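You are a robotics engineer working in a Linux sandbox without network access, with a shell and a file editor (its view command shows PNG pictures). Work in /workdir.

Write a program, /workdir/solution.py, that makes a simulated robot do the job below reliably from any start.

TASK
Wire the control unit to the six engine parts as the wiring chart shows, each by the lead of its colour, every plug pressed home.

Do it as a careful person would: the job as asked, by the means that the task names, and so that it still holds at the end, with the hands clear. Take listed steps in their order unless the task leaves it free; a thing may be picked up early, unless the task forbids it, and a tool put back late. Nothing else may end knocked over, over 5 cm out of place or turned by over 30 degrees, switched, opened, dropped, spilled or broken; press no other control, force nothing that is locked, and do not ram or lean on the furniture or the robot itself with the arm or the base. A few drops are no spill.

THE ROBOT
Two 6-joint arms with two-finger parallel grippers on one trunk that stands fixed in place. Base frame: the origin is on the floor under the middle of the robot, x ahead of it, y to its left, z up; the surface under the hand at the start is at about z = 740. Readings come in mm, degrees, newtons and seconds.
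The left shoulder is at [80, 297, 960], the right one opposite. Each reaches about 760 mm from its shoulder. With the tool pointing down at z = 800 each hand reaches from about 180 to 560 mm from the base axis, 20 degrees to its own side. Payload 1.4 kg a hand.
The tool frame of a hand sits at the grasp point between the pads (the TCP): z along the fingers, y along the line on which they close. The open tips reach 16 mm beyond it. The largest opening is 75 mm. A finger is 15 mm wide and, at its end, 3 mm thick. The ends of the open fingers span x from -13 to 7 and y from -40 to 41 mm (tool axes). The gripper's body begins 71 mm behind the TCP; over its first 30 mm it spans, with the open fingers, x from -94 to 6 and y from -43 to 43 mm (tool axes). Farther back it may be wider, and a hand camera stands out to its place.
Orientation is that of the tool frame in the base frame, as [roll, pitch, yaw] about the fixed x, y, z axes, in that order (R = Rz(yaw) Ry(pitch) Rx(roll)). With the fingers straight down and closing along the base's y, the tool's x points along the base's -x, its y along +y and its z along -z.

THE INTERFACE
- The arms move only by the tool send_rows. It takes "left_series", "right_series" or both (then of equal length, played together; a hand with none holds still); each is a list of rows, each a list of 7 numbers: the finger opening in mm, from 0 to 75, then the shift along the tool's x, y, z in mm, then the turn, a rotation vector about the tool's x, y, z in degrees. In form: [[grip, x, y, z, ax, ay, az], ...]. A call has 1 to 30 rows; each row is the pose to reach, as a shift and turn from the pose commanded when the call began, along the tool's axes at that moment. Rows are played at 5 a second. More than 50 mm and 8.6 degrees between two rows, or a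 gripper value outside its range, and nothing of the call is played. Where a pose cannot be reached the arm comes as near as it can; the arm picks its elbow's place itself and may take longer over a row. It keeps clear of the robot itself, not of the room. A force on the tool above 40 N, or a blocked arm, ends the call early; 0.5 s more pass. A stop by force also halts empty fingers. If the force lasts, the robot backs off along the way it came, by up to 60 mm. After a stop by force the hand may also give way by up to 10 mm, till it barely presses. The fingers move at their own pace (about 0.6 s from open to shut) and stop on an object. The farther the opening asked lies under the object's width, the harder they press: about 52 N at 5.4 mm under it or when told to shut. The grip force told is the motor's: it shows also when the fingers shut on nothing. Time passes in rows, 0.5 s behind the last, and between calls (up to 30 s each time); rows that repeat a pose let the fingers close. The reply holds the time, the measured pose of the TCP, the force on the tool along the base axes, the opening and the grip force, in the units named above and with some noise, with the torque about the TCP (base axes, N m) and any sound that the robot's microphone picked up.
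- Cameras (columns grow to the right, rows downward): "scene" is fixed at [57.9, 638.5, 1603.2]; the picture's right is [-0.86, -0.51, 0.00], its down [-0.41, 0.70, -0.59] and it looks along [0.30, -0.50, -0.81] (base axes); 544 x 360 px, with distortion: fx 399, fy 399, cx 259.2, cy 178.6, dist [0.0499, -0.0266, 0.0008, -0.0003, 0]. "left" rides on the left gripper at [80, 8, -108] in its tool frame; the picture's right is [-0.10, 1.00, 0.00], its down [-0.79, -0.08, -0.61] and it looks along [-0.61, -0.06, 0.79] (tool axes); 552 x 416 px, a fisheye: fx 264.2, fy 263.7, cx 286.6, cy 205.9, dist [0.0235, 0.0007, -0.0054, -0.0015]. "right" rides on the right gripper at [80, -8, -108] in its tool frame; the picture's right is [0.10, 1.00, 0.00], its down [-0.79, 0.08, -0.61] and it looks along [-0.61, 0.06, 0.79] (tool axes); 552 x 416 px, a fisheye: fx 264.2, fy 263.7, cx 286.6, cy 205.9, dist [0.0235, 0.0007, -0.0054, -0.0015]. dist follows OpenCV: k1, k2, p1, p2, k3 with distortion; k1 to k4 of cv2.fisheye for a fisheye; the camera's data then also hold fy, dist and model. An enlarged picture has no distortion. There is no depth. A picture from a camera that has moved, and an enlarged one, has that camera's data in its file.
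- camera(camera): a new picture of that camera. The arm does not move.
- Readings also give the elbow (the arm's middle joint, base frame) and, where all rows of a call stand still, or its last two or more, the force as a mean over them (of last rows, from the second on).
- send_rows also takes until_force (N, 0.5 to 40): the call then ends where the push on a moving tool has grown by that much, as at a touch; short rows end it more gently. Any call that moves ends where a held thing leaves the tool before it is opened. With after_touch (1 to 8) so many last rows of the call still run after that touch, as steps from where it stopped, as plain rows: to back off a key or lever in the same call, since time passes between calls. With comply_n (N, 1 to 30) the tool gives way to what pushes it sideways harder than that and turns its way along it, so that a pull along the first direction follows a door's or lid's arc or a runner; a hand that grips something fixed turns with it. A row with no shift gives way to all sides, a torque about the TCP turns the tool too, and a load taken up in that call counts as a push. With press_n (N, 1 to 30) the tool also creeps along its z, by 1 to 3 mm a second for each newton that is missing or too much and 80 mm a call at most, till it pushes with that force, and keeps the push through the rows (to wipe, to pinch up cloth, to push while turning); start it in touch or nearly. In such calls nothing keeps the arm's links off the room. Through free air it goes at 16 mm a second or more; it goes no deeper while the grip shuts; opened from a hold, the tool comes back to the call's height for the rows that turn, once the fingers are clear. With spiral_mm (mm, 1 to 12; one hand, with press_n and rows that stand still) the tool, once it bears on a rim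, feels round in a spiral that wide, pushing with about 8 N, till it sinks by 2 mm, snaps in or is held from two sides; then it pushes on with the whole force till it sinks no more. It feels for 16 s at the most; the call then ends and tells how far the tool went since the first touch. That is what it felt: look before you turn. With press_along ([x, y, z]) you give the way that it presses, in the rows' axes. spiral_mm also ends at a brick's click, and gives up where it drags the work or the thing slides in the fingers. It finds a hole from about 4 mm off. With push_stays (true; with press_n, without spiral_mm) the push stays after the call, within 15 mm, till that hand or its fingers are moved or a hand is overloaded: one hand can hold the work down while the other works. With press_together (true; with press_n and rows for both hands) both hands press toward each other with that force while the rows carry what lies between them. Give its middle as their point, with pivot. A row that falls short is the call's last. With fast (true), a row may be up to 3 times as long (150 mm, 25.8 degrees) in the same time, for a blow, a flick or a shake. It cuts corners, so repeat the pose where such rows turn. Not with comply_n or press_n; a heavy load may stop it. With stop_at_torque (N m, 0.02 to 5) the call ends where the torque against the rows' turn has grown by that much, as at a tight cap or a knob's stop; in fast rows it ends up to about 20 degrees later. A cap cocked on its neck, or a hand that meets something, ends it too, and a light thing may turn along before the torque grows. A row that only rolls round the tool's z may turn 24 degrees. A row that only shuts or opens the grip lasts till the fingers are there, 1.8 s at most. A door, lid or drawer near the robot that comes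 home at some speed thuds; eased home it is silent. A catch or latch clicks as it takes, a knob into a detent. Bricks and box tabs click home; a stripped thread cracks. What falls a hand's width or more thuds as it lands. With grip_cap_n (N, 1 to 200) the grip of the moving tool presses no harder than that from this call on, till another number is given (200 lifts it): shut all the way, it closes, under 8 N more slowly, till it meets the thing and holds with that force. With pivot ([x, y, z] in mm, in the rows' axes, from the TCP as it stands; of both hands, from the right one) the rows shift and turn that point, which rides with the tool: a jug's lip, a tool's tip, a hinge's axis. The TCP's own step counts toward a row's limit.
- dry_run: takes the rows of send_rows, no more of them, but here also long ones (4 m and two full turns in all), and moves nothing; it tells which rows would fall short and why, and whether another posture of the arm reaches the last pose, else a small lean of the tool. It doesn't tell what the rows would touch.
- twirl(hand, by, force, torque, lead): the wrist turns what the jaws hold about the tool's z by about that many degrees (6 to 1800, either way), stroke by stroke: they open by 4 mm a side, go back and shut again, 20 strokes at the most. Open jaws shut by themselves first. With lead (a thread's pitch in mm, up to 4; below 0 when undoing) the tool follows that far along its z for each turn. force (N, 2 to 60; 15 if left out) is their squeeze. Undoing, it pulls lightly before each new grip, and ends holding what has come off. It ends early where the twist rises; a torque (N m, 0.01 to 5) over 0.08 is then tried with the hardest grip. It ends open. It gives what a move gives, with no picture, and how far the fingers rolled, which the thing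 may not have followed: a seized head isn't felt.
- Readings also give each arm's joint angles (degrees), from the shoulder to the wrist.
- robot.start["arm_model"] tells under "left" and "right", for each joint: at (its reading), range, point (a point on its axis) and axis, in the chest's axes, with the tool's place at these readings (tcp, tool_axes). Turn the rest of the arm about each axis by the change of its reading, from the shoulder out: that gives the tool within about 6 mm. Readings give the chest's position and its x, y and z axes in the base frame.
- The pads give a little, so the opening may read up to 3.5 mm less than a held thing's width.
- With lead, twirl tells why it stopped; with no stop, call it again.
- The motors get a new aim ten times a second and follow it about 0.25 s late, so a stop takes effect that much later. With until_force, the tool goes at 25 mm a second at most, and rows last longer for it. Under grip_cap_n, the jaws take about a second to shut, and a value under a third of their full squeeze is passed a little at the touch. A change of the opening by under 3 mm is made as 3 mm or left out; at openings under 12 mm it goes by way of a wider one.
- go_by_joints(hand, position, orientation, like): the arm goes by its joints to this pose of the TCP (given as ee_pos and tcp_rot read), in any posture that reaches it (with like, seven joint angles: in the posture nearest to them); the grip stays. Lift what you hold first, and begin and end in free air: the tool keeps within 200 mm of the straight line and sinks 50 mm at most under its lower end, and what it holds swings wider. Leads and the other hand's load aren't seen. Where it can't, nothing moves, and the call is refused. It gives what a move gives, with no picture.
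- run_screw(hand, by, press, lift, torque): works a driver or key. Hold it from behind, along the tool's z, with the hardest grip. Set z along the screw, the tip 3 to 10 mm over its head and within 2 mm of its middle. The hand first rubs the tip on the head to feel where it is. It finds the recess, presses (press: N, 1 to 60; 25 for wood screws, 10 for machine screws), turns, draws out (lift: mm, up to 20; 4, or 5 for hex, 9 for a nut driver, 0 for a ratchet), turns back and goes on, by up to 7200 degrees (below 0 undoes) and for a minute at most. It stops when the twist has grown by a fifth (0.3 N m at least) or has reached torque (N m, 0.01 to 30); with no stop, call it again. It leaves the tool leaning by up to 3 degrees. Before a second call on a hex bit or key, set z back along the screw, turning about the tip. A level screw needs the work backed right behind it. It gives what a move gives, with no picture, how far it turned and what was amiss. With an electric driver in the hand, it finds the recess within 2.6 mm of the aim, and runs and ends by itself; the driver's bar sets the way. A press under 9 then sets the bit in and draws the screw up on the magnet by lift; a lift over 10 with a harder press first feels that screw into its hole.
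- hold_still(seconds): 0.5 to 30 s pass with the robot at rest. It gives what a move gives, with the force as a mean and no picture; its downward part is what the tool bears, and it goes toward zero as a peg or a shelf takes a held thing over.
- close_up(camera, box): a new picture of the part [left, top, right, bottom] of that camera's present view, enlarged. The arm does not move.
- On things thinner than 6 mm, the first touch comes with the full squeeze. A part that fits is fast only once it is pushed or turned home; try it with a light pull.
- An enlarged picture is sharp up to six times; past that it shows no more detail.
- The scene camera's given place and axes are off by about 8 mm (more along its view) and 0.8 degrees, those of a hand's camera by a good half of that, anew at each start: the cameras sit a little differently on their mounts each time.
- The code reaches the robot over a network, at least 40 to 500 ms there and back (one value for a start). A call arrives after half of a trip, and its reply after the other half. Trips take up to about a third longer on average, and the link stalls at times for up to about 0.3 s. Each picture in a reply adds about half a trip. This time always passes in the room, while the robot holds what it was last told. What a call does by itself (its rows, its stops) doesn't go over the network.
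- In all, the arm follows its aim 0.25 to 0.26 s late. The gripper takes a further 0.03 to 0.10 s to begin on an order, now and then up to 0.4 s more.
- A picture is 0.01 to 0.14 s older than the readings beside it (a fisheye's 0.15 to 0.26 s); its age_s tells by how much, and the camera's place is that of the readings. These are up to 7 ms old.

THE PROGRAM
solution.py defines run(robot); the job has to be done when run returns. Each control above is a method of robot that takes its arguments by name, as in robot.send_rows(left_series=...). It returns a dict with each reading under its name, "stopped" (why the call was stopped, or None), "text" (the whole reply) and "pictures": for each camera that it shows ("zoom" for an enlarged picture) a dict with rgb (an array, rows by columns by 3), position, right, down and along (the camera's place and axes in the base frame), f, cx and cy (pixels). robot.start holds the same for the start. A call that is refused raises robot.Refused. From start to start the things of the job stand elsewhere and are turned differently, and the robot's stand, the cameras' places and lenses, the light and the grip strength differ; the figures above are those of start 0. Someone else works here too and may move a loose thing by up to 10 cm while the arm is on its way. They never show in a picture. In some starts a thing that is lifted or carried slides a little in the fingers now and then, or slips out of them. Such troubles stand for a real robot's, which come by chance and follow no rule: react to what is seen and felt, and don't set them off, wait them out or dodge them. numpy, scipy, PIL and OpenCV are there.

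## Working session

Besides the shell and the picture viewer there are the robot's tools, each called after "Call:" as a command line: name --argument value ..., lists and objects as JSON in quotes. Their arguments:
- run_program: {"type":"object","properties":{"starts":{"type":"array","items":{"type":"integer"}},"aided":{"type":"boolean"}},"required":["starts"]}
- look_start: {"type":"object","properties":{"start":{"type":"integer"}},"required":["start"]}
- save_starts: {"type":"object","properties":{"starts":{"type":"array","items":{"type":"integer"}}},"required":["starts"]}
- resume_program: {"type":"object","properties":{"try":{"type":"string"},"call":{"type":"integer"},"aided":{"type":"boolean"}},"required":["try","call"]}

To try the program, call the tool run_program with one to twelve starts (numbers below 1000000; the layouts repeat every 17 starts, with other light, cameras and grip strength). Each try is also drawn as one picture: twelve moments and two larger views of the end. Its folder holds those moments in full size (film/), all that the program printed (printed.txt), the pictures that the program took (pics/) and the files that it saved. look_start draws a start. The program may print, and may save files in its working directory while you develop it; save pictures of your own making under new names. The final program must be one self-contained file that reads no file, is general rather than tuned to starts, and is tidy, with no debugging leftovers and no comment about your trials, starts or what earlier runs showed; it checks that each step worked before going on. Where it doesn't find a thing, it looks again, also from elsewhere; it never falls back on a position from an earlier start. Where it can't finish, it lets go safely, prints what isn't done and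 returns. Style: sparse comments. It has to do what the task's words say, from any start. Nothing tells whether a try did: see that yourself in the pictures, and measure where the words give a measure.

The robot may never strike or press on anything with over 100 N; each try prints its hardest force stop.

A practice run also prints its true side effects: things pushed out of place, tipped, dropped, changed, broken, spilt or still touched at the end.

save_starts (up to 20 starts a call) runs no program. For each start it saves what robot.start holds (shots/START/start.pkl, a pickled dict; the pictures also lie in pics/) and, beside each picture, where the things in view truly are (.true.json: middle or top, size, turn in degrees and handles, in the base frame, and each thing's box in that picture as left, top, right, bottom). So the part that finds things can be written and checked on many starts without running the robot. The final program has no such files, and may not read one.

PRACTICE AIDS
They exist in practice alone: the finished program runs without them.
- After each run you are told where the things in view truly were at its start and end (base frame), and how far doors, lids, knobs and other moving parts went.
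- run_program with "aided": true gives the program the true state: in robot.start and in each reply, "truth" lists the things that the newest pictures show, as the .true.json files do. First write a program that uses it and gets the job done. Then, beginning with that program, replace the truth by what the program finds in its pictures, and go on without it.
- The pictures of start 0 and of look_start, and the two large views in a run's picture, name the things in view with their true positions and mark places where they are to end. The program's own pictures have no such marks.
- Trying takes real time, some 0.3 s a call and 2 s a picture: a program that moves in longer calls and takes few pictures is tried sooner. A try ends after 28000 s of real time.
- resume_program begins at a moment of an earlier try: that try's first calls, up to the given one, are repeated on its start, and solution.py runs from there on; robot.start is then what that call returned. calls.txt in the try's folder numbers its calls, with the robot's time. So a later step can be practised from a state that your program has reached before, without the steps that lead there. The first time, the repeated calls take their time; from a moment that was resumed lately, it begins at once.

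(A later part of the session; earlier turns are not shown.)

```bash
cd /workdir; cat src/b_view.py src/c_bench.py
```

```text
# ---------------------------------------------------------------- pictures

def sample(image, uv):
    flat = np.asarray(uv, np.float32).reshape(-1, 2)
    padded = np.concatenate([flat, np.zeros((-len(flat) % 1024, 2), np.float32)]).reshape(-1, 1024, 2)
    out = cv2.remap(image, padded, None, cv2.INTER_LINEAR, borderMode=cv2.BORDER_REPLICATE)
    return out.reshape((-1,) + image.shape[2:])[:len(flat)].reshape(np.shape(uv)[:-1] + image.shape[2:])


def chroma(rgb):
    logs = np.log(np.maximum(rgb, 0) + 8)
    return logs[..., 0] - logs[..., 1], logs[..., 1] - logs[..., 2]


def likeness(rgb, colour):
    """From 0 to 1, how well balanced pixels fit a colour."""
    a, b = chroma(rgb)
    lit = ramp(rgb.max(-1), 25, 50)
    if colour == 'red':
        return ramp(a - b, .15, .55) * ramp(a, .35, .6) * lit
    if colour == 'orange':
        return ramp(a, .42, .58) * ramp(a - b, .4, .15) * ramp(rgb[..., 0], 80, 120)
    if colour == 'yellow':
        return ramp(b - 1.85 * a, .2, .45) * ramp(a, -.25, -.1) * ramp(b, .35, .55) * ramp(rgb[..., 0], 60, 100)
    if colour == 'green':
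        return ramp(-a, .08, .35) * ramp(b, -.05, .1) * lit
    if colour == 'blue':
        return ramp(-a - b, .25, .55) * ramp(-b, .05, .25) * lit
    if colour == 'white':
        return ramp(np.hypot(a, b - .03), .36, .22) * ramp(rgb[..., 2], 95, 140)
    if colour == 'dark':
        return ramp(np.hypot(a, b), .5, .3) * ramp(rgb.mean(-1), 140, 100)
    return ramp(np.hypot(a - .3, (b - .53) * .6), .22, .13)


class View:
    """A hand camera's picture, with its lens and the state of the hand."""

    def __init__(self, picture, arm):
        self.f = np.array([picture['f'], picture.get('fy', picture['f'])], float)
        self.c = np.array([picture['cx'], picture['cy']], float)
        self.k = np.array(picture['dist']) if picture.get('model') == 'fisheye' else None
        self.size = np.array(picture['rgb'].shape[1::-1])
        u, _, vt = np.linalg.svd(np.array([picture['right'], picture['down'], picture['along']]).T)
        self.reported = frame(u @ vt, picture['position'])
        self.arm, self.q, self.width = arm, arm.q.copy(), arm.width
        self.rgb = picture['rgb'].astype(np.float32)
        if arm.gain is not None:
            self.rgb *= arm.gain.astype(np.float32)
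            small = self.rgb[::4, ::4]
            wood = (likeness(small, 'wood') > .8) & (small[..., 0] > 50)
            if wood.mean() > .06:
                self.rgb *= np.float32(np.clip(WOOD[0] / np.median(small[wood][:, 0]), .6, 1.6))
        self.gripper = [planes_of(solid) for solid in gripper_solids(self.width)]

    @property
    def pose(self):
        return self.arm.true_pose(self.q) @ self.arm.mount

    def distort(self, t):
        u = t * t
        return 1 + u * (self.k[0] + u * (self.k[1] + u * (self.k[2] + u * self.k[3])))

    def project(self, P):
        if self.k is None:
            return P[..., :2] / np.maximum(P[..., 2:], 1e-3) * self.f + self.c
        t = np.minimum(np.arctan2(norm(P[..., :2], keepdims=True), P[..., 2:]), 1.4)
        return unit(P[..., :2]) * t * self.distort(t) * self.f + self.c

    def rays(self, uv):
        p = (np.asarray(uv, float) - self.c) / self.f
        if self.k is None:
            return unit(np.concatenate([p, np.ones_like(p[..., :1])], -1))
        r = t = np.minimum(norm(p, keepdims=True), 1.25)
        for _ in range(5):
            t = r / self.distort(t)
        return np.concatenate([unit(p) * np.sin(t), np.cos(t)], -1)

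    def sees(self, P, margin=1.):
        """Which points (camera frame) lie in the picture and clear of the gripper."""
        uv = self.project(P)
        seen = (uv > 3).all(-1) & (uv < self.size - 4).all(-1) & (P[..., 2] > .52 * norm(P))
        if margin is not None:
            mount = self.arm.mount
            in_tool = apply(mount, P)
            for planes in self.gripper:
                seen &= ~hidden(in_tool, mount[:3, 3], planes, margin)
        return seen


# Edge samples are rows of ten: point, direction, outward side and kind.
DARK_INSIDE, LIGHT_INSIDE, METAL_INSIDE, PLUG_BODY, PLUG_DARK = range(5)


def line(a, b, outward, count, kind):
    a, b = np.asarray(a, float), np.asarray(b, float)
    rows = np.empty((count, 10))
    rows[:, :3] = a + (np.arange(count)[:, None] + .5) / count * (b - a)
    rows[:, 3:] = (*unit(b - a), *outward, kind)
    return rows


def rectangle(x, y, z, width, height, counts, kind):
    w, h = width / 2, height / 2
    return np.vstack([line((x, y - w + .8, z + s * h), (x, y + w - .8, z + s * h), s * Z, counts[0], kind) for s in (1, -1)]
                     + [line((x, y + s * w, z - h + .8), (x, y + s * w, z + h - .8), s * Y, counts[1], kind) for s in (1, -1)])


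def outline(middle, half, radius, eye, counts, kind):
    """The silhouette of a rounded box as seen from the eye."""
    rows, inner, axes = [np.empty((0, 10))], np.subtract(half, radius), np.eye(3)
    for a, b, c in ((0, 1, 2), (1, 2, 0), (2, 0, 1)):
        for sb, sc in ((1, 1), (1, -1), (-1, 1), (-1, -1)):
            edge = middle + sb * inner[b] * axes[b] + sc * inner[c] * axes[c]
            v = eye - edge
            if counts[a] and (v[b] * sb > radius) != (v[c] * sc > radius):
                reach = np.arccos(min(radius / np.hypot(v[b], v[c]), 1))
                angles = np.arctan2(v[c], v[b]) + np.array([reach, -reach])
                angle = angles[np.argmax(np.cos(angles) * sb + np.sin(angles) * sc)]
                n, d = np.cos(angle) * axes[b] + np.sin(angle) * axes[c], (inner[a] - .3) * axes[a]
                rows.append(line(edge + radius * n - d, edge + radius * n + d, n, counts[a], kind))
    return np.vstack(rows)


def edge_profiles(view, T, edges, reach, colour):
    """Each edge's place in the picture, its normal, and the edge strength along that normal."""
    P, R = apply(T, edges[:, :3]), T[:3, :3]
    uv = view.project(P)
    along = unit(view.project(P + .2 * edges[:, 3:6] @ R.T) - uv)
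    normal = along[:, ::-1] * [1, -1]
    normal *= np.sign(np.sum(normal * (view.project(P + .2 * edges[:, 6:9] @ R.T) - uv), 1, keepdims=True))
    steps = np.arange(-2 * reach - 6, 2 * reach + 7) / 2
    spread = np.array([-1., 0, 1])[:, None] * (1 if view.k is not None else 2)
    rgb = sample(view.rgb, uv[:, None, None] + steps[:, None, None] * normal[:, None, None]
                 + spread * along[:, None, None]).mean(2)
    slope = 2 * gaussian_filter1d(np.log(rgb + 60), 1.5, axis=1, order=1)
    kind = edges[:, 9, None]
    if colour is None:
        strength = np.select([kind == DARK_INSIDE, kind == LIGHT_INSIDE],
                             [slope.mean(2), -slope[..., 2]], 2 * (slope[..., 0] - slope[..., 2]))
    else:
        inside = np.where(kind == PLUG_BODY, likeness(rgb, colour), likeness(rgb, 'dark'))
        strength = norm(slope) * np.roll(inside, 5, 1) * (1 - .8 * np.roll(inside, -5, 1))
    return uv, normal, steps[6:-6], strength[:, 6:-6]


def fit_edges(view, T, edges_for, spread, reaches, colour=None, prior=None):
    """Refines a pose (camera frame) against a model's edges.

    Returns the pose, the information on it and the share of edges that fit."""
    prior = T if prior is None else prior
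    stiffness = np.diag(1 / np.square(spread))
    for reach in reaches:
        edges = edges_for(T)
        if len(edges) < 12:
            return T, np.zeros((6, 6)), 0.
        uv, normal, steps, strength = edge_profiles(view, T, edges, int(np.ceil(reach)) + 1, colour)
        rows = np.arange(len(edges))
        peak = 1 + (np.minimum(strength, .12 + .1 * strength) * np.exp(-.7 * (steps / reach) ** 2))[:, 1:-1].argmax(1)
        for _ in range(3):
            peak = np.clip(peak + np.argmax([strength[rows, peak + s] for s in (-1, 0, 1)], 0) - 1, 1, len(steps) - 2)
        a, b, c = (strength[rows, peak + s] for s in (-1, 0, 1))
        found = uv + normal * (steps[peak] + .5 * np.clip(.5 * (a - c) / np.minimum(a - 2 * b + c, -1e-9), -1, 1))[:, None]
        trust = ramp(b, .008, .03)

        def misfit(pose):
            return np.sum((view.project(apply(pose, edges[:, :3])) - found) * normal, 1)

        scale = max(reach / 3, .5)
        for _ in range(4):
            r = misfit(T)
            J = np.array([(misfit(nudged(T, e)) - r) / 1e-4 for e in np.eye(6) * 1e-4]).T
            weight = trust / (1 + (r / scale) ** 2) ** 2 / (2 * scale) ** 2
            information = J.T @ (J * weight[:, None])
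            T = nudged(T, np.linalg.solve(information + stiffness, stiffness @ difference(T, prior) - J.T @ (weight * r)))
    return T, information, float(np.mean((np.abs(misfit(T)) < 2 * scale) * trust))


def best_shift(view, T, edges, reach, colour=None, depths=(0,)):
    """Moves a model across and along the line of sight so that the most edges fall on edges in the picture."""
    if len(edges) < 12:
        return T
    middle = apply(T, edges[:, :3]).mean(0)
    centre, scales = view.project(middle), -np.array(depths) / (norm(middle) + depths)
    growth = np.abs(scales).max() * norm(view.project(apply(T, edges[:, :3])) - centre).max()
    uv, normal, steps, strength = edge_profiles(view, T, edges, int(1.5 * reach + growth) + 2, colour)
    strength = gaussian_filter1d(np.clip(strength, 0, .08), 1 + reach / 8, axis=1)
    grid = np.stack(np.meshgrid(*2 * [np.linspace(-reach, reach, 33)]), -1).reshape(-1, 2)
    offsets = grid @ normal.T + scales[:, None, None] * np.sum((uv - centre) * normal, 1)
    score = strength[np.arange(len(edges)), np.rint(2 * (offsets - steps[0])).astype(int)].sum(-1)
    depth, shift = np.unravel_index((score * (1 - .1 * (norm(grid) / reach) ** 2)).argmax(), score.shape)
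    a, b = view.rays([centre, centre + grid[shift]])
    return frame(turn(np.cross(a, b))) @ shifted(T, a * depths[depth])


def finger_edges(width, eye):
    rows = []
    for s in (1, -1):
        y = s * width / 2
        rows += [line((7, y + s * 2.97, 15), (7, y + s * 6.02, -2), s * Y, 10, DARK_INSIDE),
                 line((7, y + s * 6.42, -5), (7, y + s * 9.52, -18), s * Y, 6, DARK_INSIDE),
                 line((7, y + s * .5, 16), (7, y + s * 2, 16), Z, 6, DARK_INSIDE)]
        if s * eye[1] < width / 2 - 4:
            rows += [line((-5.25, y + s * .05, 15), (-24.7, y + s * .53, -6), -s * Y, 10, DARK_INSIDE),
                     line((5.5, y, 16), (-2.7, y, 16), -s * Y + .1 * Z, 4, DARK_INSIDE)]
    return np.vstack(rows)


def fit_fingers(view):
    """Where the camera sits in the tool frame, from a picture of the fingertips."""
    start = inv(view.arm.mount)

    def edges_for(T):
        edges = finger_edges(view.width, inv(T)[:3, 3])
        return edges[view.sees(apply(T, edges[:, :3]), None)]

    fits = []
    for depth in (0, -5, 5, -10, 10):
        T = shifted(start, Z * depth)
        T = shifted(start, best_shift(view, T, edges_for(T), 70)[:3, 3] - start[:3, 3])
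        fits.append(fit_edges(view, T, edges_for, [8] * 3 + [.002] * 3, (12, 8, 5, 3, 2), prior=start))
    T, _, share = max(fits, key=lambda fit: fit[2])
    return inv(T)[:3, 3], share


# ---------------------------------------------------------------- the bench in pictures

PLUG_SOLID = planes_of(corners((-22, -10, -7), (12, 10, 7)))
SOCKET_SOLID = planes_of(corners((0, -12, -9), (14, 12, 9)))
BENCH_EDGES = np.vstack(
    [rectangle(13.9, y, 21, 18.15, 16.15, (4, 4), LIGHT_INSIDE) if name.isdigit()
     else rectangle(13.8, y, 24, 64.15, 17.15, (10, 4), LIGHT_INSIDE) for name, y in SOCKETS.items()]
    + [line((8, -390, -46.3), (8, 390, -46.3), -Z, 70, METAL_INSIDE)])


def bench_edges(view, T, plugs):
    """The bench's visible edges; plugs are the poses (bench frame) of plugs in front of it."""
    eye = inv(T)[:3, 3]
    near = [y for y in SOCKETS.values() if norm(eye - Y * y) < 480]
    rows = [BENCH_EDGES]
    for y in near:
        rows.append(outline(np.array([7.93, y, 0]), (7.93, 12.15, 9.23), 3, eye, (3, 6, 4), DARK_INSIDE))
        if view.k is None:
            rows.append(rectangle(2.45, y, 0, 13.2, 7.2, (4, 2), DARK_INSIDE)[4:])
    edges = np.vstack(rows)
    sight = unit(eye - edges[:, :3])
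    edges = edges[(norm(eye - edges[:, :3]) < 480) & (sight[:, 0] < -.3) & view.sees(apply(T, edges[:, :3]), 1.5)]
    seen = np.ones(len(edges), bool)
    for y in near:
        own = (edges[:, 9] == DARK_INSIDE) & (np.abs(edges[:, 1] - y) < 15)
        seen &= own | ~hidden(edges[:, :3] - Y * y, eye - Y * y, SOCKET_SOLID, .5)
    for plug in plugs:
        seen &= ~hidden(apply(inv(plug), edges[:, :3]), apply(inv(plug), eye), PLUG_SOLID, 1.)
    return edges[seen]


def fit_bench(view, T, plugs=(), slack=6.):
    """Refines the bench's pose in the camera frame; slack is how far off it may be."""
    def edges_for(pose):
        return bench_edges(view, pose, plugs)

    edges = edges_for(T)
    if len(edges) < 30:
        return T, np.zeros((6, 6)), 0.
    middle = frame(p=np.median(edges[:, :3], 0))
    reach = slack * view.f[0] / np.percentile(norm(apply(T, edges[:, :3])), 30)
    start = best_shift(view, T, edges, reach)

    def centred(pose):
        rows = edges_for(pose @ inv(middle))
        rows[:, :3] -= middle[:3, 3]
        return rows

    reaches = (5, 4, 3, 2, 1.5) if view.k is not None else (10, 6, 4, 3, 2)
    pose, information, share = fit_edges(view, start @ middle, centred, [slack] * 3 + [slack / 250] * 3, reaches,
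                                         prior=T @ middle)
    lever = np.eye(6)
    lever[:3, 3:] = np.cross(middle[:3, 3], np.eye(3))
    return pose @ inv(middle), lever.T @ information @ lever, share


def search_bench(view):
    """Finds the bench in a wide picture with no guess of where it stands."""
    grey = np.log(cv2.GaussianBlur(view.rgb.mean(2), (0, 0), 1.5) + 20)
    dark = cv2.morphologyEx(grey, cv2.MORPH_BLACKHAT, np.ones((27, 27), np.uint8))
    dark = cv2.GaussianBlur(dark * likeness(cv2.GaussianBlur(view.rgb, (0, 0), 1.5), 'dark'), (0, 0), 3)
    rows, columns = np.nonzero((dark == cv2.dilate(dark, np.ones((13, 13), np.uint8))) & (dark > .2))
    camera, level = view.pose, TABLE + SOCKET_HEIGHT
    eye, rays = camera[:3, 3], view.rays(np.c_[columns, rows])
    lines = rays @ camera[:3, :3].T
    spots = eye + lines * ((level - eye[2]) / np.minimum(lines[:, 2], -.05))[:, None]
    keep = np.nonzero(view.sees(rays * 300, 4.) & (norm(spots - eye) < 700) & (spots[:, 0] > 350))[0]
    keep = keep[np.argsort(-dark[rows[keep], columns[keep]])][:30]
    ys = np.array(list(SOCKETS.values()))
    first, second = (index.ravel() for index in np.triu_indices(len(ys), 2))
    guesses = []
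    for a in keep:
        for b in keep:
            if not 70 < spots[a, 1] - spots[b, 1] < 450 or abs(spots[a, 0] - spots[b, 0]) > 160:
                continue
            for ratio in np.linspace(.86, 1.16, 7):
                step = (spots[a] - eye) - (spots[b] - eye) * ratio
                scale = (ys[first] - ys[second]) / norm(step)
                way = unit(step)
                for i in np.nonzero(np.abs(np.log(scale * ratio ** .5)) < .22)[0] if abs(way[2]) < .12 and way[1] > .85 else ():
                    inward = unit(np.cross(way, Z))
                    guesses.append(frame(np.c_[inward, way, np.cross(inward, way)],
                                         eye + (spots[a] - eye) * scale[i] - way * ys[first[i]] - 3 * inward))
    if not guesses:
        return None
    poses = inv(camera) @ np.array(guesses)
    mouths = np.c_[np.full(len(ys), 3.), ys, np.zeros(len(ys))]
    places = np.einsum('nij,kj->nki', poses[:, :3, :3], np.r_[mouths, mouths + (11, 20, 0), mouths + (11, 0, -24)])
    values = sample(np.minimum(dark, .5), view.project(places + poses[:, None, :3, 3])).reshape(len(poses), 3, -1)
    score = np.clip(values[:, 0] - values[:, 1:].mean(1), -.1, .3).sum(1)
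    fits = []
    for _ in range(8):
        best = score.argmax()
        fits.append(fit_bench(view, poses[best], slack=12))
        score[norm(poses[:, :3, 3] - poses[best, :3, 3]) < 14] = -np.inf
    T, _, _ = max(fits, key=lambda fit: fit[2])
    fits = [fit_bench(view, T @ frame(p=Y * shift), slack=8) for shift in (0, 40, -40, 80, -80)]
    return max(fits, key=lambda fit: fit[2])
```

```bash
cd /workdir; cat src/d_plug.py src/e_arm.py
```

```text
# ---------------------------------------------------------------- plugs in pictures

def ring(x, radius):
    angles = np.arange(8) * np.pi / 4
    return np.c_[np.full(8, x), radius * np.cos(angles), radius * np.sin(angles)]


# The convex pieces of a plug from its cable to its nose: where each ends, its corners, whether it is coloured.
PLUG_PIECES = [(-22, np.r_[ring(-30, 2.3), ring(-22, 2.3)], True), (-12, np.r_[ring(-22, 3.2), ring(-12, 5)], False),
               (12, corners(.5 - BODY, BODY - .5), True), (22, corners((12, -6.5, -3.5), (22, 6.5, 3.5)), False)]
BODY_SOLID = planes_of(corners(-BODY, BODY))
TAIL_SOLID = planes_of(np.r_[ring(-40, 3), ring(-22, 3.4), ring(-12, 5.2)])
NOSE_SOLID = planes_of(PLUG_PIECES[3][1])


def plug_edges(view, T, seated=False):
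    eye = inv(T)[:3, 3]
    body = outline(np.zeros(3), (12.1, 10.03, 7.05), 1.75, eye, (12, 12, 7), PLUG_BODY)
    body = body[~hidden(body[:, :3], eye, TAIL_SOLID, .5) & ~hidden(body[:, :3], eye, NOSE_SOLID, -.1)]
    rows = [np.empty((0, 10))]
    if not seated:
        rows += [outline(X * 16, (5.95, 6.55, 3.5), radius, eye, counts, PLUG_DARK) for radius, counts in ((0, (5, 0, 0)), (1.2, (0, 7, 0)))]
    facing, offset = np.arctan2(eye[2], eye[1]), np.hypot(eye[1], eye[2])
    span = np.arccos(np.clip((5 + .175 * (eye[0] + 12)) / offset, -1, 1))
    if .1 < span < 3:
        for angle in (facing + span, facing - span):
            u = np.cos(angle) * Y + np.sin(angle) * Z
            rows.append(line(5 * u - 12 * X, 3.25 * u - 22 * X, u, 5, PLUG_DARK))
    if eye[0] < -.3 * offset:
        for angle in facing + span * np.linspace(-.85, .85, 11):
            u = np.cos(angle) * Y + np.sin(angle) * Z
            rows.append(np.r_[4.95 * u - 12.1 * X, np.cross(X, u), u, PLUG_DARK][None])
    dark = np.vstack(rows)
    dark = dark[(np.abs(dark[:, 0]) > 12) & ~hidden(dark[:, :3] + .7 * dark[:, 6:9] * (dark[:, :1] > 0), eye, BODY_SOLID)]
    edges = np.r_[body, dark[(dark[:, 0] < 21) | (np.abs(dark[:, 1]) < 5.3)]]
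    return edges[view.sees(apply(T, edges[:, :3]), .2)]


class Patch:
    """A small square of a picture round a point, resampled for matching whole plugs."""

    def __init__(self, view, point, colour, half=42., count=70):
        self.view, self.count = view, count
        across = unit(np.cross(Y, point))
        self.axes = np.array([across, np.cross(unit(point), across), unit(point)])
        self.f = norm(point) * count / (2 * half)
        grid = (np.stack(np.meshgrid(*2 * [np.arange(count)]), -1) - count / 2) / self.f
        points = np.dstack([grid, np.ones((count, count))]) @ self.axes * norm(point)
        blur = .4 * view.f[0] / self.f
        rgb = sample(cv2.GaussianBlur(view.rgb, (0, 0), blur) if blur > 1 else view.rgb, view.project(points))
        self.seen = view.sees(points, .5).astype(np.float32)
        self.coloured = likeness(rgb, colour).astype(np.float32)
        self.dark = likeness(rgb, 'dark').astype(np.float32)

    def labels(self, T):
        """0 for background, then 1 to 4 for the plug's pieces."""
        labels, eye_x = np.zeros((self.count,) * 2, np.uint8), inv(T)[0, 3]
        nearest = min(sum(eye_x > piece[0] for piece in PLUG_PIECES), 3)
        for i in sorted(range(4), key=lambda i: -abs(i - nearest)):
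            P = apply(T, PLUG_PIECES[i][1]) @ self.axes.T
            uv = np.rint(16 * (P[:, :2] / P[:, 2:] * self.f + self.count / 2)).astype(np.int32)
            cv2.fillConvexPoly(labels, cv2.convexHull(uv), i + 1, shift=4)
        return labels

    def match(self, T, reach):
        """How well a plug fits near this pose, up to 1, and the pose moved to where it fits best."""
        labels = self.labels(T)
        rim = (cv2.dilate(labels, np.ones((7, 7), np.uint8)) > 0) & (labels == 0)
        rim &= cv2.dilate((labels == 1).astype(np.uint8), np.ones((9, 9), np.uint8)) == 0
        body, dark = (labels == 3) + .7 * (labels == 1), (labels == 2) | (labels == 4)
        pad = int(np.ceil(reach * self.f / norm(T[:3, 3])))
        total = 0
        for image, weights in ((2 * self.coloured - 1, body), (2 * self.dark - 1, 1.3 * dark),
                               (self.coloured, -.9 * rim - .5 * dark), (self.dark, -.3 * rim)):
            total = total + cv2.matchTemplate(np.pad(image * self.seen, pad), weights.astype(np.float32), cv2.TM_CCORR)
        row, column = np.unravel_index(total.argmax(), total.shape)
        step = np.array([column - pad, row - pad]) @ self.axes[:2] * norm(T[:3, 3]) / self.f
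        return total.max() / (body.sum() + 1.3 * dark.sum()), shifted(T, step)


def lying(position, heading, on_edge=False):
    return frame(turn(Z * heading) @ turn(X * on_edge * np.pi / 2), (*position[:2], TABLE + (10 if on_edge else 7)))


def on_table(camera, rays, height):
    lines = rays @ camera[:3, :3].T
    return camera[:3, 3] + lines * ((TABLE + height - camera[2, 3]) / np.minimum(lines[..., 2:], -.02))


def match_lying(view, point, colour, reach):
    """The best fits of a plug near a point, lying flat and lying on edge: their scores and poses."""
    camera = view.pose
    patch = Patch(view, apply(inv(camera), point), colour, 34. + reach)
    fits = []
    for on_edge in (False, True):
        def attempt(position, heading, reach):
            score, T = patch.match(inv(camera) @ lying(position, heading, on_edge), reach)
            return score, on_table(camera, T[:3, 3], 10 if on_edge else 7), heading

        best = max((attempt(point, heading * DEG, reach) for heading in range(0, 360, 15)), key=lambda fit: fit[0])
        best = max((attempt(best[1], best[2] + d * DEG, 2) for d in (-8, -4, 0, 4, 8)), key=lambda fit: fit[0])
        fits.append((best[0], lying(*best[1:], on_edge)))
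    return fits


def fit_plug(view, T, colour, spread, slack=2., prior=None, seated=False):
    """Refines a plug's pose (camera frame) in an enlarged picture; returns it and the share of edges that fit."""
    def edges_for(pose):
        return plug_edges(view, pose, seated)

    size = view.f[0] / norm(T[:3, 3])
    start = best_shift(view, T, edges_for(T), slack * size, colour, np.linspace(-4, 4, 9) * slack)
    reaches = np.maximum(size * np.array([1.4, 1, .7, .5, .35, .35]), 2)
    fit, _, share = fit_edges(view, frame(T[:3, :3], start[:3, 3]), edges_for, spread, reaches, colour, T if prior is None else prior)
    return fit, share


# ---------------------------------------------------------------- arms

JOINTS = [0, 1, 3, 4, 5, 6]
FRICTION = np.array([.26, .62, .62, .36, .4, .38]) * DEG
# An arm's errors: joint offsets, sag under load, the camera's shift and turn on its mount, a shift of the whole arm.
USUAL_ERRORS = np.r_[np.zeros(7), [.35 * DEG] * 3, np.zeros(11)]
ERROR_SPREAD = np.r_[[.4 * DEG] * 3, [3 * DEG] * 3, [.25 * DEG] * 6, [5.] * 3, [.5 * DEG] * 3, [20.] * 3]


def about(axis, angle):
    c, s = np.cos(angle), np.sin(angle)
    return np.array((((1, 0, 0), (0, c, -s), (0, s, c)), ((c, 0, s), (0, 1, 0), (-s, 0, c)), ((c, -s, 0), (s, c, 0), (0, 0, 1)))[axis])


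class Arm:
    """One arm: its kinematics, what is known of its errors, and its motion.

    Joint angles are the motors' readings; poses are true ones unless named otherwise."""

    def __init__(self, robot, name):
        self.robot, self.name = robot, name
        self.side = 1 if name == 'left' else -1
        model = robot.start['arm_model'][name]
        points = np.array(model['point'])[JOINTS] + robot.start['chest position']
        self.signs = np.array([-self.side, 1, 1, 1, -self.side, -self.side])
        self.zero = np.array([0, 0, 0, 0, 90, 0])
        self.limits = np.sort(self.angles(np.array(model['range']).T), 0)
        q = self.angles(model['at'])
        self.base = np.r_[points[0, :2], points[1, 2]]
        self.offset = norm(points[1] - self.base)
        self.upper, self.fore = norm(np.diff(points[1:4], axis=0))
        self.crook = q[1] + q[2] - np.arccos((points[3, 2] - points[2, 2]) / self.fore)
        self.link = (points[4] - points[3]) @ about(2, q[0]) @ about(1, q[1:4].sum()) @ Z
        self.reach = np.zeros(3)
        wrist = self.forward(q)
        self.reach = apply(inv(wrist), np.add(model['tcp'], robot.start['chest position'])) * (1, 0, 1)
        self.errors = USUAL_ERRORS.copy()
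        self.gain = None
        self.read(robot.start)
        self.aim = self.q.copy()
        self.grip = 75.
        self.way, self.lag = np.zeros(6), np.array([-FRICTION, FRICTION])
        self.lens = View(robot.start['pictures'][name], self)
        self.given_mount = inv(self.forward(self.q)) @ self.lens.reported
        table = apply(inv(self.lens.reported), np.mgrid[240:450:5, -200:400:5, TABLE:TABLE + 1].reshape(3, -1).T)
        self.gain = WOOD / np.median(sample(self.lens.rgb, self.lens.project(table[self.lens.sees(table, 8.)])), 0)

    def angles(self, degrees):
        return (np.asarray(degrees, float)[..., JOINTS] - self.zero) * self.signs * DEG

    def chain(self, q):
        """The tool's pose and each joint's point and axis."""
        R = about(2, q[0])
        shoulder = self.base + R[:, 0] * self.offset
        elbow = shoulder + R @ about(1, q[1])[:, 2] * self.upper
        pitch = elbow + R @ about(1, q[1] + q[2] - self.crook)[:, 2] * self.fore
        link = R @ about(1, q[1] + q[2] + q[3])
        wrist = pitch + link[:, 2] * self.link
        tool = link @ about(0, q[4]) @ about(2, q[5])
        return (frame(tool, wrist + tool @ self.reach), np.array([self.base, shoulder, elbow, pitch, wrist, wrist]),
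                np.array([Z, R[:, 1], R[:, 1], R[:, 1], link[:, 0], tool[:, 2]]))

    def forward(self, q):
        return self.chain(q)[0]

    def jacobian(self, q, point):
        _, points, axes = self.chain(q)
        return np.r_[np.cross(axes, point - points).T, axes.T]

    def inverse(self, T):
        wrist = T[:3, 3] - T[:3, :3] @ self.reach - self.base
        azimuth = np.arctan2(wrist[1], wrist[0])
        M = about(2, -azimuth) @ T[:3, :3]
        pitch = np.arctan2(M[0, 2], M[2, 2]) % (2 * np.pi)
        out = np.hypot(*wrist[:2]) - self.offset - self.link * np.sin(pitch)
        up = wrist[2] - self.link * np.cos(pitch)
        cosine = (out ** 2 + up ** 2 - self.upper ** 2 - self.fore ** 2) / (2 * self.upper * self.fore)
        bend = np.arccos(np.clip(cosine, -1, 1))
        lift = np.arctan2(out, up) - np.arctan2(self.fore * np.sin(bend), self.upper + self.fore * np.cos(bend))
        elbow = bend + self.crook
        return np.array([azimuth, lift, elbow, pitch - lift - elbow, -np.arcsin(np.clip(M[1, 2], -1, 1)),
                         np.arctan2(M[1, 0], M[1, 1])])

    def room(self, q):
        """The least angle left to a joint's limit or to a stretched elbow."""
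        return min((q - self.limits[0]).min(), (self.limits[1] - q).min(), q[2] - self.crook - 14 * DEG)

    def loads(self, q):
        T, points, axes = self.chain(q)
        lever = T[:3, 3] - T[:3, :3] @ self.reach / 2 - points
        return (axes[:, 1] * lever[:, 0] - axes[:, 0] * lever[:, 1]) / 400

    def bent(self, q):
        return self.errors[:6] + self.errors[6:12] * self.loads(q)

    def true_pose(self, q):
        return shifted(self.forward(q + self.bent(q)), self.errors[18:])

    def solve(self, T):
        q = self.inverse(shifted(T, -self.errors[18:]))
        return q - self.bent(q - self.bent(q))

    @property
    def pose(self):
        return self.true_pose(self.q)

    @property
    def mount(self):
        return frame(turn(self.errors[15:18]) @ self.given_mount[:3, :3], self.given_mount[:3, 3] + self.errors[12:15])

    def read(self, reply):
        turned = Rotation.from_euler('xyz', reply[self.name + '_tcp_rot'], degrees=True).as_matrix()
        self.q = self.inverse(frame(turned, reply[self.name + '_ee_pos']))
        self.width = reply[self.name + '_width']
        self.force = np.array(reply[self.name + '_force'])

    def play(self, aims, grip=None, **options):
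        """Commands these joint angles, one a row."""
        self.grip = self.grip if grip is None else grip
        for first in range(0, len(aims), 30):
            part, start = aims[first:first + 30], self.forward(self.aim)
            rows = [[float(v) for v in (self.grip, *difference(start, self.forward(q)) / (1, 1, 1, DEG, DEG, DEG))] for q in part]
            reply = self.robot.send_rows(**{self.name + '_series': rows}, **options)
            self.read(reply)
            self.aim = part[-1].copy()
            if reply['stopped'] or 'out of reach' in reply['text']:
                self.aim = self.q.copy()
                raise Trouble(f'the {self.name} arm stopped short: {reply["stopped"] or "out of reach"}')
        return reply

    def steps(self, start, end, stride):
        """Joint angles from start to end, with the tool moving by stride (mm) at most."""
        move = difference(self.forward(start), self.forward(end))
        count = int(max(norm(move[:3]), 300 * norm(move[3:]), 300 * np.abs(end - start).max()) / stride) + 1
        return [start + (end - start) * k / count for k in range(1, count + 1)]

    def follow(self, path, grip=None, stride=30., rest=0):
        """Moves through these joint angles, aiming ahead by what friction holds each joint back."""
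        aims, at = [], self.q
        for q in path:
            moved = np.abs(q - at)
            self.way = np.where(moved > .12 * DEG, np.sign(q - at), self.way)
            lag = np.where(self.way > 0, self.lag[1], self.lag[0]) * np.abs(self.way)
            aims += [step + lag for step in self.steps(at, q, stride)]
            at = q
        aims = self.steps(self.aim, aims[0], 36) + aims[1:] + aims[-1:] * rest
        reply = self.play(aims, grip)
        if stride < 8:
            index = (self.way > 0).astype(int), np.arange(6)
            self.lag[index] += .3 * np.clip(self.aim - self.q - self.lag[index], -.4 * DEG, .4 * DEG) * (moved > .7 * DEG)
        return reply

    def glide(self, *poses, grip=None, stride=4.):
        path = [self.solve(T) for T in poses]
        if min(self.room(q) for q in path) < -2 * DEG:
            raise Trouble(f'the {self.name} arm cannot reach that far')
        return self.follow(path, grip, stride)

    def set_grip(self, grip):
        return self.play([self.aim] * 4, grip)

    def look(self):
        return View(self.robot.camera(camera=self.name)['pictures'][self.name], self)

    def zoom(self, point, half):
        """An enlarged picture of what lies within half (mm) of a point in the camera frame."""
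        u, v = self.lens.project(np.asarray(point, float))
        reach = max(half * self.lens.f[0] / norm(point), 44)
        width, height = self.lens.size
        u, v = np.clip(u, reach, width - reach), np.clip(v, reach, height - reach)
        box = [int(round(value)) for value in (u - reach, v - reach, u + reach, v + reach)]
        return View(self.robot.close_up(camera=self.name, box=box)['pictures']['zoom'], self)


class Calibration:
    """The bench's place and both arms' errors, from every sight of the bench so far."""

    PLAY = .15 * DEG

    def __init__(self, arms):
        self.arms, self.sights, self.fingers = arms, [], {}
        self.bench = None

    def count(self, arm):
        return sum(sight[0] is arm for sight in self.sights)

    def add(self, view, T, information):
        if self.bench is None:
            seen = view.pose @ T
            self.bench = frame(turn(Z * heading_of(seen)), (*seen[:2, 3], TABLE + SOCKET_HEIGHT))
        covariance = 2 * np.linalg.inv(information + 1e-6 * np.eye(6))
        covariance[4, 4] += (1.5 * DEG) ** 2
        self.sights.append((view.arm, view.q, T, covariance))
        self.update(4 if self.count(view.arm) < 6 else 1)

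    def update(self, rounds):
        size = len(USUAL_ERRORS)
        for _ in range(rounds):
            spread = np.r_[1e3, 1e3, 1, ERROR_SPREAD, ERROR_SPREAD]
            A = np.diag(1 / spread ** 2)
            b = np.concatenate([np.zeros(3)] + [USUAL_ERRORS - arm.errors for arm in self.arms]) / spread ** 2
            for n, arm in enumerate(self.arms):
                own = 3 + n * size + np.arange(size)
                for J, r, weight in self.evidence(arm):
                    index = np.r_[:3, own]
                    A[np.ix_(index, index)] += J.T @ weight @ J
                    b[index] += J.T @ weight @ r
            step = np.linalg.solve(A, b)
            self.bench = frame(turn(Z * step[2]) @ self.bench[:3, :3], self.bench[:3, 3] + (*step[:2], 0))
            for arm, change in zip(self.arms, step[3:].reshape(2, -1)):
                arm.errors = arm.errors + change

    def evidence(self, arm):
        """Each measurement's derivatives (by the bench's place and the arm's errors), misfit and weight."""
        q = arm.lens.q
        read = arm.forward(q)[:3, 3]
        joints = arm.jacobian(q, read)[:3]
        yield (np.c_[np.zeros((3, 3)), joints, joints * arm.loads(q), np.zeros((3, 6)), np.eye(3)],
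               read - arm.true_pose(q)[:3, 3], np.eye(3) / 6 ** 2)
        if arm in self.fingers:
            yield np.eye(24)[15:18], self.fingers[arm] - arm.mount[:3, 3], np.eye(3) / .3 ** 2
        for q, T, covariance in (sight[1:] for sight in self.sights if sight[0] is arm):
            tool = arm.true_pose(q)
            camera = tool @ arm.mount
            seen, axes = camera @ T, tool[:3, :3]
            back = np.kron(np.eye(2), seen[:3, :3].T)
            joints = back @ arm.jacobian(q + arm.bent(q), seen[:3, 3] - arm.errors[18:])
            mount = back @ np.block([[axes, np.cross(axes.T, seen[:3, 3] - camera[:3, 3]).T], [np.zeros((3, 3)), axes]])
            weight = np.linalg.inv(covariance + self.PLAY ** 2 * joints @ joints.T)
            r = difference(seen, self.bench)
            yield (np.c_[-back[:, [0, 1, 5]], joints, joints * arm.loads(q), mount, back[:, :3]], r,
                   weight / (1 + r @ weight @ r / 30 * (self.count(arm) > 5)))
```

```bash
cd /workdir; cat src/f_room.py src/g_find.py src/z_dev.py; cat exp/e5.py
```

```text
# ---------------------------------------------------------------- what the hands must keep clear of

BENCH_BOXES = [((8, -445, -46), (125, 445, -40)), ((14, -400, -40), (120, 400, 35)), ((20, -420, -40), (120, 400, 54)),
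               ((30, -290, -40), (100, -226, 68)), ((36, 336, -40), (100, 392, 128)), ((140, -230, -46), (300, 230, 500))]
BENCH_BOXES += [((0, y - 12, -9), (14, y + 12, 9)) for y in SOCKETS.values()]
ROBOT_BOX = ((-300, -430, 0), (135, 430, 925))


def gripper_points(width):
    """Points on the hand's surface, fingertips first."""
    points = []
    for z in (16, 11, 5, -3, -12, -20, -32, -45, -54, -62):
        far, thick = (np.interp(-z, [-cut[0] for cut in FINGER], [cut[k] for cut in FINGER]) for k in (1, 2))
        points += [(x, side * (width / 2 + y), z) for side in (1, -1) for y in (0, thick)
                   for x in np.linspace(7, far, 3 if z > -15 else 6)]
    for (x0, y0, z0), (x1, y1, z1) in (((-94, -44, -210), (7, 44, -70)), CAMERA_BODY):
        points += list(np.mgrid[x0:x1:5j, y0:y1:5j, z0:z1:5j].reshape(3, -1).T)
    return np.array(points)


class Room:
    """The fixed things round the hands, and the plugs that are home."""

    def __init__(self, calibration):
        self.calibration, self.seated, self.hands = calibration, {}, {}

    @property
    def bench(self):
        return self.calibration.bench

    def socket(self, name, gap=0.):
        """A plug's pose with its body this far from the socket."""
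        return self.bench @ frame(p=(-BODY[0] - gap, SOCKETS[name], 0))

    def seated_plugs(self):
        return [frame(p=(-BODY[0], SOCKETS[name], 0)) for name in self.seated]

    def hand(self, T, width):
        if width not in self.hands:
            self.hands[width] = gripper_points(width)
        return apply(T, self.hands[width])

    def clearance(self, T, width):
        """The gap between the hand and the room; the fingers alone may come down to the table."""
        points = self.hand(T, round(width))
        gap = min(box_distance(points, *ROBOT_BOX).min(), points[-250:, 2].min() - TABLE - 4)
        if self.bench is None:
            return gap
        points = apply(inv(self.bench), points)
        points = points[points[:, 0] > -90]
        if not len(points):
            return min(gap, 40)
        boxes = np.array(BENCH_BOXES + [((-36, SOCKETS[name] - 10, -7), (0, SOCKETS[name] + 10, 7)) for name in self.seated])
        return min(gap, 40, box_distance(points[:, None], boxes[:, 0], boxes[:, 1]).min())

    def route(self, arm, goal, width, height):
        """Joint angles that lead to the goal over a safe height."""
        start, end = arm.pose, arm.solve(goal)
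        needed = min(12, self.clearance(start, width) - 1, self.clearance(goal, width) - 1)
        routes = []
        for level in height + np.array([0, 40, 90, 150]):
            for back in (0, 35, 80):
                path = [arm.q]
                for T in (start, goal):
                    rise = max(TABLE + level - T[2, 3], 0)
                    near = self.bench is not None and apply(inv(self.bench), T[:3, 3])[0] > -120
                    q = arm.solve(shifted(T, Z * rise - X * back * near))
                    if (rise or back * near) and arm.room(q) > 0:
                        path.append(q)
                path.append(end)
                poses = [arm.true_pose(q) for a, b in zip(path, path[1:]) for q in arm.steps(a, b, 20)]
                lowest = min(start[2, 3], goal[2, 3], TABLE + height - 20) - 2
                margin = min(min(self.clearance(T, width) - needed, T[2, 3] - lowest) for T in poses)
                if margin >= 0:
                    return path[1:]
                routes.append((margin, path[1:]))
        margin, path = max(routes, key=lambda route: route[0])
        if margin < -6:
            raise Trouble(f'no clear way for the {arm.name} arm')
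        return path


# ---------------------------------------------------------------- finding loose plugs

CELL = 2.
CELLS = np.moveaxis(np.mgrid[150:620:CELL, -520:720:CELL], 0, -1)


def disc(radius):
    r = int(radius / CELL + 1)
    weights = ramp(norm(np.moveaxis(np.mgrid[-r:r + 1, -r:r + 1], 0, -1)) * CELL, radius + 1, radius - 1)
    return (weights / weights.sum()).astype(np.float32)


class Overview:
    """A wide picture laid flat on the table."""

    def __init__(self, view, room):
        self.view = view
        camera = view.pose
        points = np.dstack([CELLS, np.full(CELLS.shape[:2], TABLE + 7)])
        inside = apply(inv(camera), points)
        self.rgb = sample(view.rgb, view.project(inside))
        coarse, eye = apply(inv(room.bench), points[::2, ::2]), apply(inv(room.bench), camera[:3, 3])
        seen = view.sees(inside[::2, ::2], 3.) & (norm(inside[::2, ::2]) < 620) & (coarse[..., 0] < 10)
        for plug in room.seated_plugs():
            seen &= ~hidden(coarse - plug[:3, 3], eye - plug[:3, 3], BODY_SOLID, 3.)
        self.seen = seen.repeat(2, 0).repeat(2, 1)[:CELLS.shape[0], :CELLS.shape[1]]

    def blobs(self, colour):
        """Plug-sized patches of a colour: how full each is, and where."""
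        mask = (likeness(self.rgb, colour) * self.seen).astype(np.float32)
        full = cv2.filter2D(mask, -1, disc(10)) - .6 * np.maximum(cv2.filter2D(mask, -1, disc(34)) - .3, 0)
        full = cv2.GaussianBlur(full, (0, 0), 1.5)
        rows, columns = np.nonzero((full == cv2.dilate(full, np.ones((15, 15), np.uint8))) & (full > .36))
        return sorted(((full[r, c], np.r_[CELLS[r, c], TABLE + 7]) for r, c in zip(rows, columns)), key=lambda blob: -blob[0])


def upright(T):
    """The same plug, with whichever face is up taken as its top."""
    return T if T[2, 2] >= 0 else T @ frame(turn(X * np.pi))


def inspect(arm, point, colour, reach):
    """Takes an enlarged picture of a loose plug; returns how well it fits, and its pose."""
    camera = arm.pose @ arm.mount
    view = arm.zoom(apply(inv(camera), point), 36 + reach)
    fits = []
    for score, T in match_lying(view, point, colour, reach):
        fit, share = fit_plug(view, inv(camera) @ T, colour, [6, 6, 6, .01, .02, .1])
        fits.append((score, share, fit))
    score, share, fit = max(fits, key=lambda fit: fit[0] + fit[1])
    log('inspect', colour, [(f[0], f[1]) for f in fits], (camera @ fit)[:3, 3], Rotation.from_matrix((camera @ fit)[:3, :3]).as_euler('xyz', degrees=True))
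    return score, share, None, upright(camera @ fit)


# ---- development wrapper
import pickle, traceback, glob, os, time as _time
_OUT = None
def _r(v):
    if isinstance(v, (float, np.floating)): return round(float(v), 2)
    if isinstance(v, (list, tuple)): return '(' + ' '.join(str(_r(x)) for x in v) + ')'
    return v
def log(*a):
    if _OUT is not None:
        with np.printoptions(suppress=True, precision=2, linewidth=200):
            print(f'[{len(_REC.calls)}]', *[_r(v) for v in a], file=_OUT, flush=True)

def _strip(r):
    r = dict(r)
    r['pictures'] = {k: {a: b for a, b in p.items() if a != 'rgb'} for k, p in r.get('pictures', {}).items()}
    return r

def _load(d):
    start, calls = pickle.load(open(d + '/log.pkl', 'rb'))
    fs = sorted((f for f in glob.glob(d + '/pics/*.png') if '/000_' not in f), key=lambda f: int(f.split('/')[-1].split('_')[0]))
    todo = [p for c in calls if c[0] in ('camera', 'close_up') for p in c[2].get('pictures', {}).values() if 'file' not in p]
    for p, f in zip(todo, fs[len(fs) - len(todo):]): p['file'] = f
    return start, calls

class Recorder:
    def __init__(s, robot, start, past):
        s.robot, s.start, s.Refused, s.calls, s.past = robot, start, robot.Refused, [], past
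    def __getattr__(s, name):
        def call(**kw):
            if len(s.calls) < len(s.past):
                c = s.past[len(s.calls)]
                assert c[0] == name, f'replay differs at {len(s.calls)}: {name} for {c[0]}'
                for k in ('left_series', 'right_series'):
                    if k in kw or k in c[1]:
                        d = np.abs(np.subtract(kw[k][-1], c[1][k][-1])).max()
                        if d > .05: log('REPLAY DIFFERS', d)
                s.calls.append(c); r = dict(c[2])
                if 'refused' in r: raise s.Refused(r['refused'])
                r['pictures'] = {k: dict(p, rgb=cv2.imread(p['file'])[..., ::-1].copy()) for k, p in r['pictures'].items() if 'file' in p}
                return r
            try:
                r = getattr(s.robot, name)(**kw)
            except s.Refused as e:
                s.calls.append((name, kw, {'refused': str(e)})); raise
            s.calls.append((name, kw, _strip(r)))
            return r
        return call

_run = run
def run(robot):
    global _OUT, _REC
    start, past = robot.start, []
    if robot.start['time_s'] > 0:
        d, n = open('/workdir/resume.txt').read().split()
        start, past = _load('/workdir/runs/' + d); past = past[:int(n)]
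    _OUT = open('out.txt', 'w'); _REC = Recorder(robot, start, past)
    t = _time.process_time()
    try:
        _run(_REC)
    except Exception:
        print(traceback.format_exc()[-400:]); traceback.print_exc(file=_OUT)
    finally:
        log('cpu', _time.process_time() - t)
        pickle.dump((start, _REC.calls), open('log.pkl', 'wb')); _OUT.close()
def grasp_of(tilt, reverse=False, lean=0.):
    """The tool's pose in the frame of the plug that it holds."""
    R = turn(X * lean) @ tool_axes(np.pi * reverse, tilt)
    tips = np.array([(x, y, 16) for x in (7, -4.3) for y in (-17, 17)]) @ R.T
    middle = R @ (0, 0, 9.)
    return frame(R, (-1.5 - middle[0], -middle[1], -BODY[2] + 1.2 - tips[:, 2].min()))

class Job:
    def __init__(self, robot):
        self.robot = robot
        self.arms = [Arm(robot, name) for name in ('left', 'right')]
        self.calibration = Calibration(self.arms)
        self.room = Room(self.calibration)
        self.parked = set()

    def travel(self, arm, goal, grip=None, height=85.):
        for other in self.arms:
            if other is not arm and other not in self.parked:
                self.park(other)
        self.parked.discard(arm)
        if arm.room(arm.solve(goal)) < 0:
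            raise Trouble(f'the {arm.name} arm cannot reach that far')
        return arm.follow(self.room.route(arm, goal, max(arm.width, grip or 0), height), grip, rest=1)

    def park(self, arm):
        goal = frame(tool_axes(25 * DEG * arm.side, 12 * DEG), (290, 440 * arm.side, 1010))
        arm.follow(self.room.route(arm, goal, arm.width, 150))
        self.parked.add(arm)

    def sight(self, arm, slack):
        view = arm.look()
        if not self.calibration.count(arm):
            T, information, share = search_bench(view) or (None, None, 0)
        else:
            T = fit_bench(view, inv(view.pose) @ self.room.bench, self.room.seated_plugs(), slack)[0]
            T, information, share = fit_bench(view, T, self.room.seated_plugs(), 4)
        if share > .45:
            if self.room.bench is not None: log('sight', share, difference(self.room.bench, view.pose @ T) / (1, 1, 1, DEG, DEG, DEG))
            self.calibration.add(view, T, information)
        return share

    def calibrate(self, arm):
        s = arm.side
        self.travel(arm, frame(tool_axes(0, 38 * DEG), (350, 50 + 100 * s, 945)), 75)
        self.sight(arm, 20)
        place, share = fit_fingers(arm.zoom(apply(inv(arm.mount), (0, 0, 5)), 55))
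        self.calibration.fingers[arm] = place
        for p, heading, tilt, slack in (((-180, 200 * s, 150), 0, 42, 20), ((-130, -30 * s, 120), 45, 40, 12), ((-130, 30 * s, 120), -45, 40, 8), ((-100, 110 * s, 180), 0, 15, 8)):
            p = apply(self.room.bench, p) - Y * (self.room.bench[1, 3] - 150 * s) * .5
            self.travel(arm, frame(tool_axes(heading * DEG, tilt * DEG), p))
            self.sight(arm, slack)

    def survey(self, arm, colour, y):
        self.travel(arm, frame(tool_axes(0, 14 * DEG), (self.room.bench[0, 3] - 200, y, 985)), 75)
        over = Overview(arm.look(), self.room)
        blobs = over.blobs(colour); log('blobs', colour, blobs)
        return [inspect(arm, p, colour, 12) for _, p in blobs[:3]]

    def pick(self, arm, T, colour, G):
        self.travel(arm, shifted(T @ G, Z * 45), 34)
        score, share, _, T = inspect(arm, T[:3, 3], colour, 12)
        T = lying(T[:3, 3], heading_of(T))
        arm.glide(shifted(T @ G, Z * 18), stride=7)
        score, share, _, T = inspect(arm, T[:3, 3], colour, 6)
        T = lying(T[:3, 3], heading_of(T))
        arm.glide(T @ G)
        log('down', difference(T @ G, arm.pose) / (1, 1, 1, DEG, DEG, DEG), arm.pose[:3, 3] - (T @ G)[:3, 3], arm.force)
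        r = arm.set_grip(0); log('grip', arm.width, r[arm.name + '_gripper_force'], arm.force)
        arm.glide(shifted(T @ G, Z * 40), stride=7)
        return self.held(arm, arm.zoom(apply(inv(arm.mount), inv(G)[:3, 3]), 40), colour, inv(G))

    def held(self, arm, view, colour, H):
        T = inv(arm.mount) @ H
        score, start = Patch(view, T[:3, 3], colour).match(T, 6)
        fit, share = fit_plug(view, start, colour, [8, .7, 8, .02, .1, .02], 2, T)
        log('held', score, share, difference(T, fit) / (1, 1, 1, DEG, DEG, DEG))
        return arm.mount @ fit

    def aim(self, arm, colour, name, H, bench):
        camera = arm.pose @ arm.mount
        middle = (apply(inv(camera) @ bench, (0, SOCKETS[name], 4)) + apply(inv(arm.mount) @ H, (0, 0, 0))) / 2
        view = arm.zoom(middle, 42)
        H = self.held(arm, view, colour, H)
        T, _, share = fit_bench(view, inv(camera) @ bench, self.room.seated_plugs() + [inv(bench) @ arm.pose @ H], 2.5)
        mouth = frame(p=(0, SOCKETS[name], 0))
        log('bench', share, difference(bench @ mouth, camera @ T @ mouth) / (1, 1, 1, DEG, DEG, DEG))
        bench = frame(bench[:3, :3], (camera @ T @ mouth)[:3, 3]) @ inv(mouth)
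        log('nose', difference(bench @ mouth, arm.pose @ H @ frame(p=X * NOSE_TIP)) / (1, 1, 1, DEG, DEG, DEG), arm.force)
        return H, bench

    def line_up(self, arm, colour, name, H):
        self.travel(arm, self.room.socket(name, 55) @ inv(H))
        self.sight(arm, 5)
        bench = self.room.bench
        for gap in (36, 22, 14):
            H, bench = self.aim(arm, colour, name, H, bench)
            arm.glide(bench @ frame(p=(-BODY[0] - gap, SOCKETS[name], 0)) @ inv(H), stride=3)
        return self.aim(arm, colour, name, H, bench)

def run(robot):
    job = Job(robot); L, R = job.arms
    job.calibrate(L)
    found = job.survey(L, 'white', 250)
    T = min((f[3] for f in found if f[0] > .4), key=lambda T: T[0, 3])
    H = job.pick(L, T, 'white', grasp_of(30 * DEG))
    H, bench = job.line_up(L, 'white', '6', H)
    goal = bench @ frame(p=(-BODY[0], SOCKETS['6'], 0)) @ inv(H)
    K = np.array([80, 80, 80, 20, 20, 20.]) * 1000
    def push(depth, F, n=4):
        T = shifted(goal, X * depth); q = L.solve(T)
        tau = L.jacobian(q, apply(L.forward(q) @ H, X * 17))[:3].T @ (X * F)
        lag = np.where(L.way > 0, L.lag[1], L.lag[0]) * np.abs(L.way)
        end = q + lag + tau / K
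        r = L.play([L.aim + (end - L.aim) * k / n for k in range(1, n + 1)] + [end] * 3)
        log('push', depth, F, 'lag', (L.aim - L.q - lag) / DEG, 'plan', tau / K / DEG, L.force, r['left_ft_torque'], [t for t in r['text'].split('\n') if 'sound' in t or 'click' in t], list(r)[-8:])
        job.aim(L, 'white', '6', H, bench)
    L.glide(shifted(goal, X * -8), stride=2); job.aim(L, 'white', '6', H, bench)
    for d, F in ((-4, 3), (0, 6), (0, 10), (0, 15), (0, 20), (0, 25)):
        push(d, F)
    L.look(); robot.camera(camera='scene')
```

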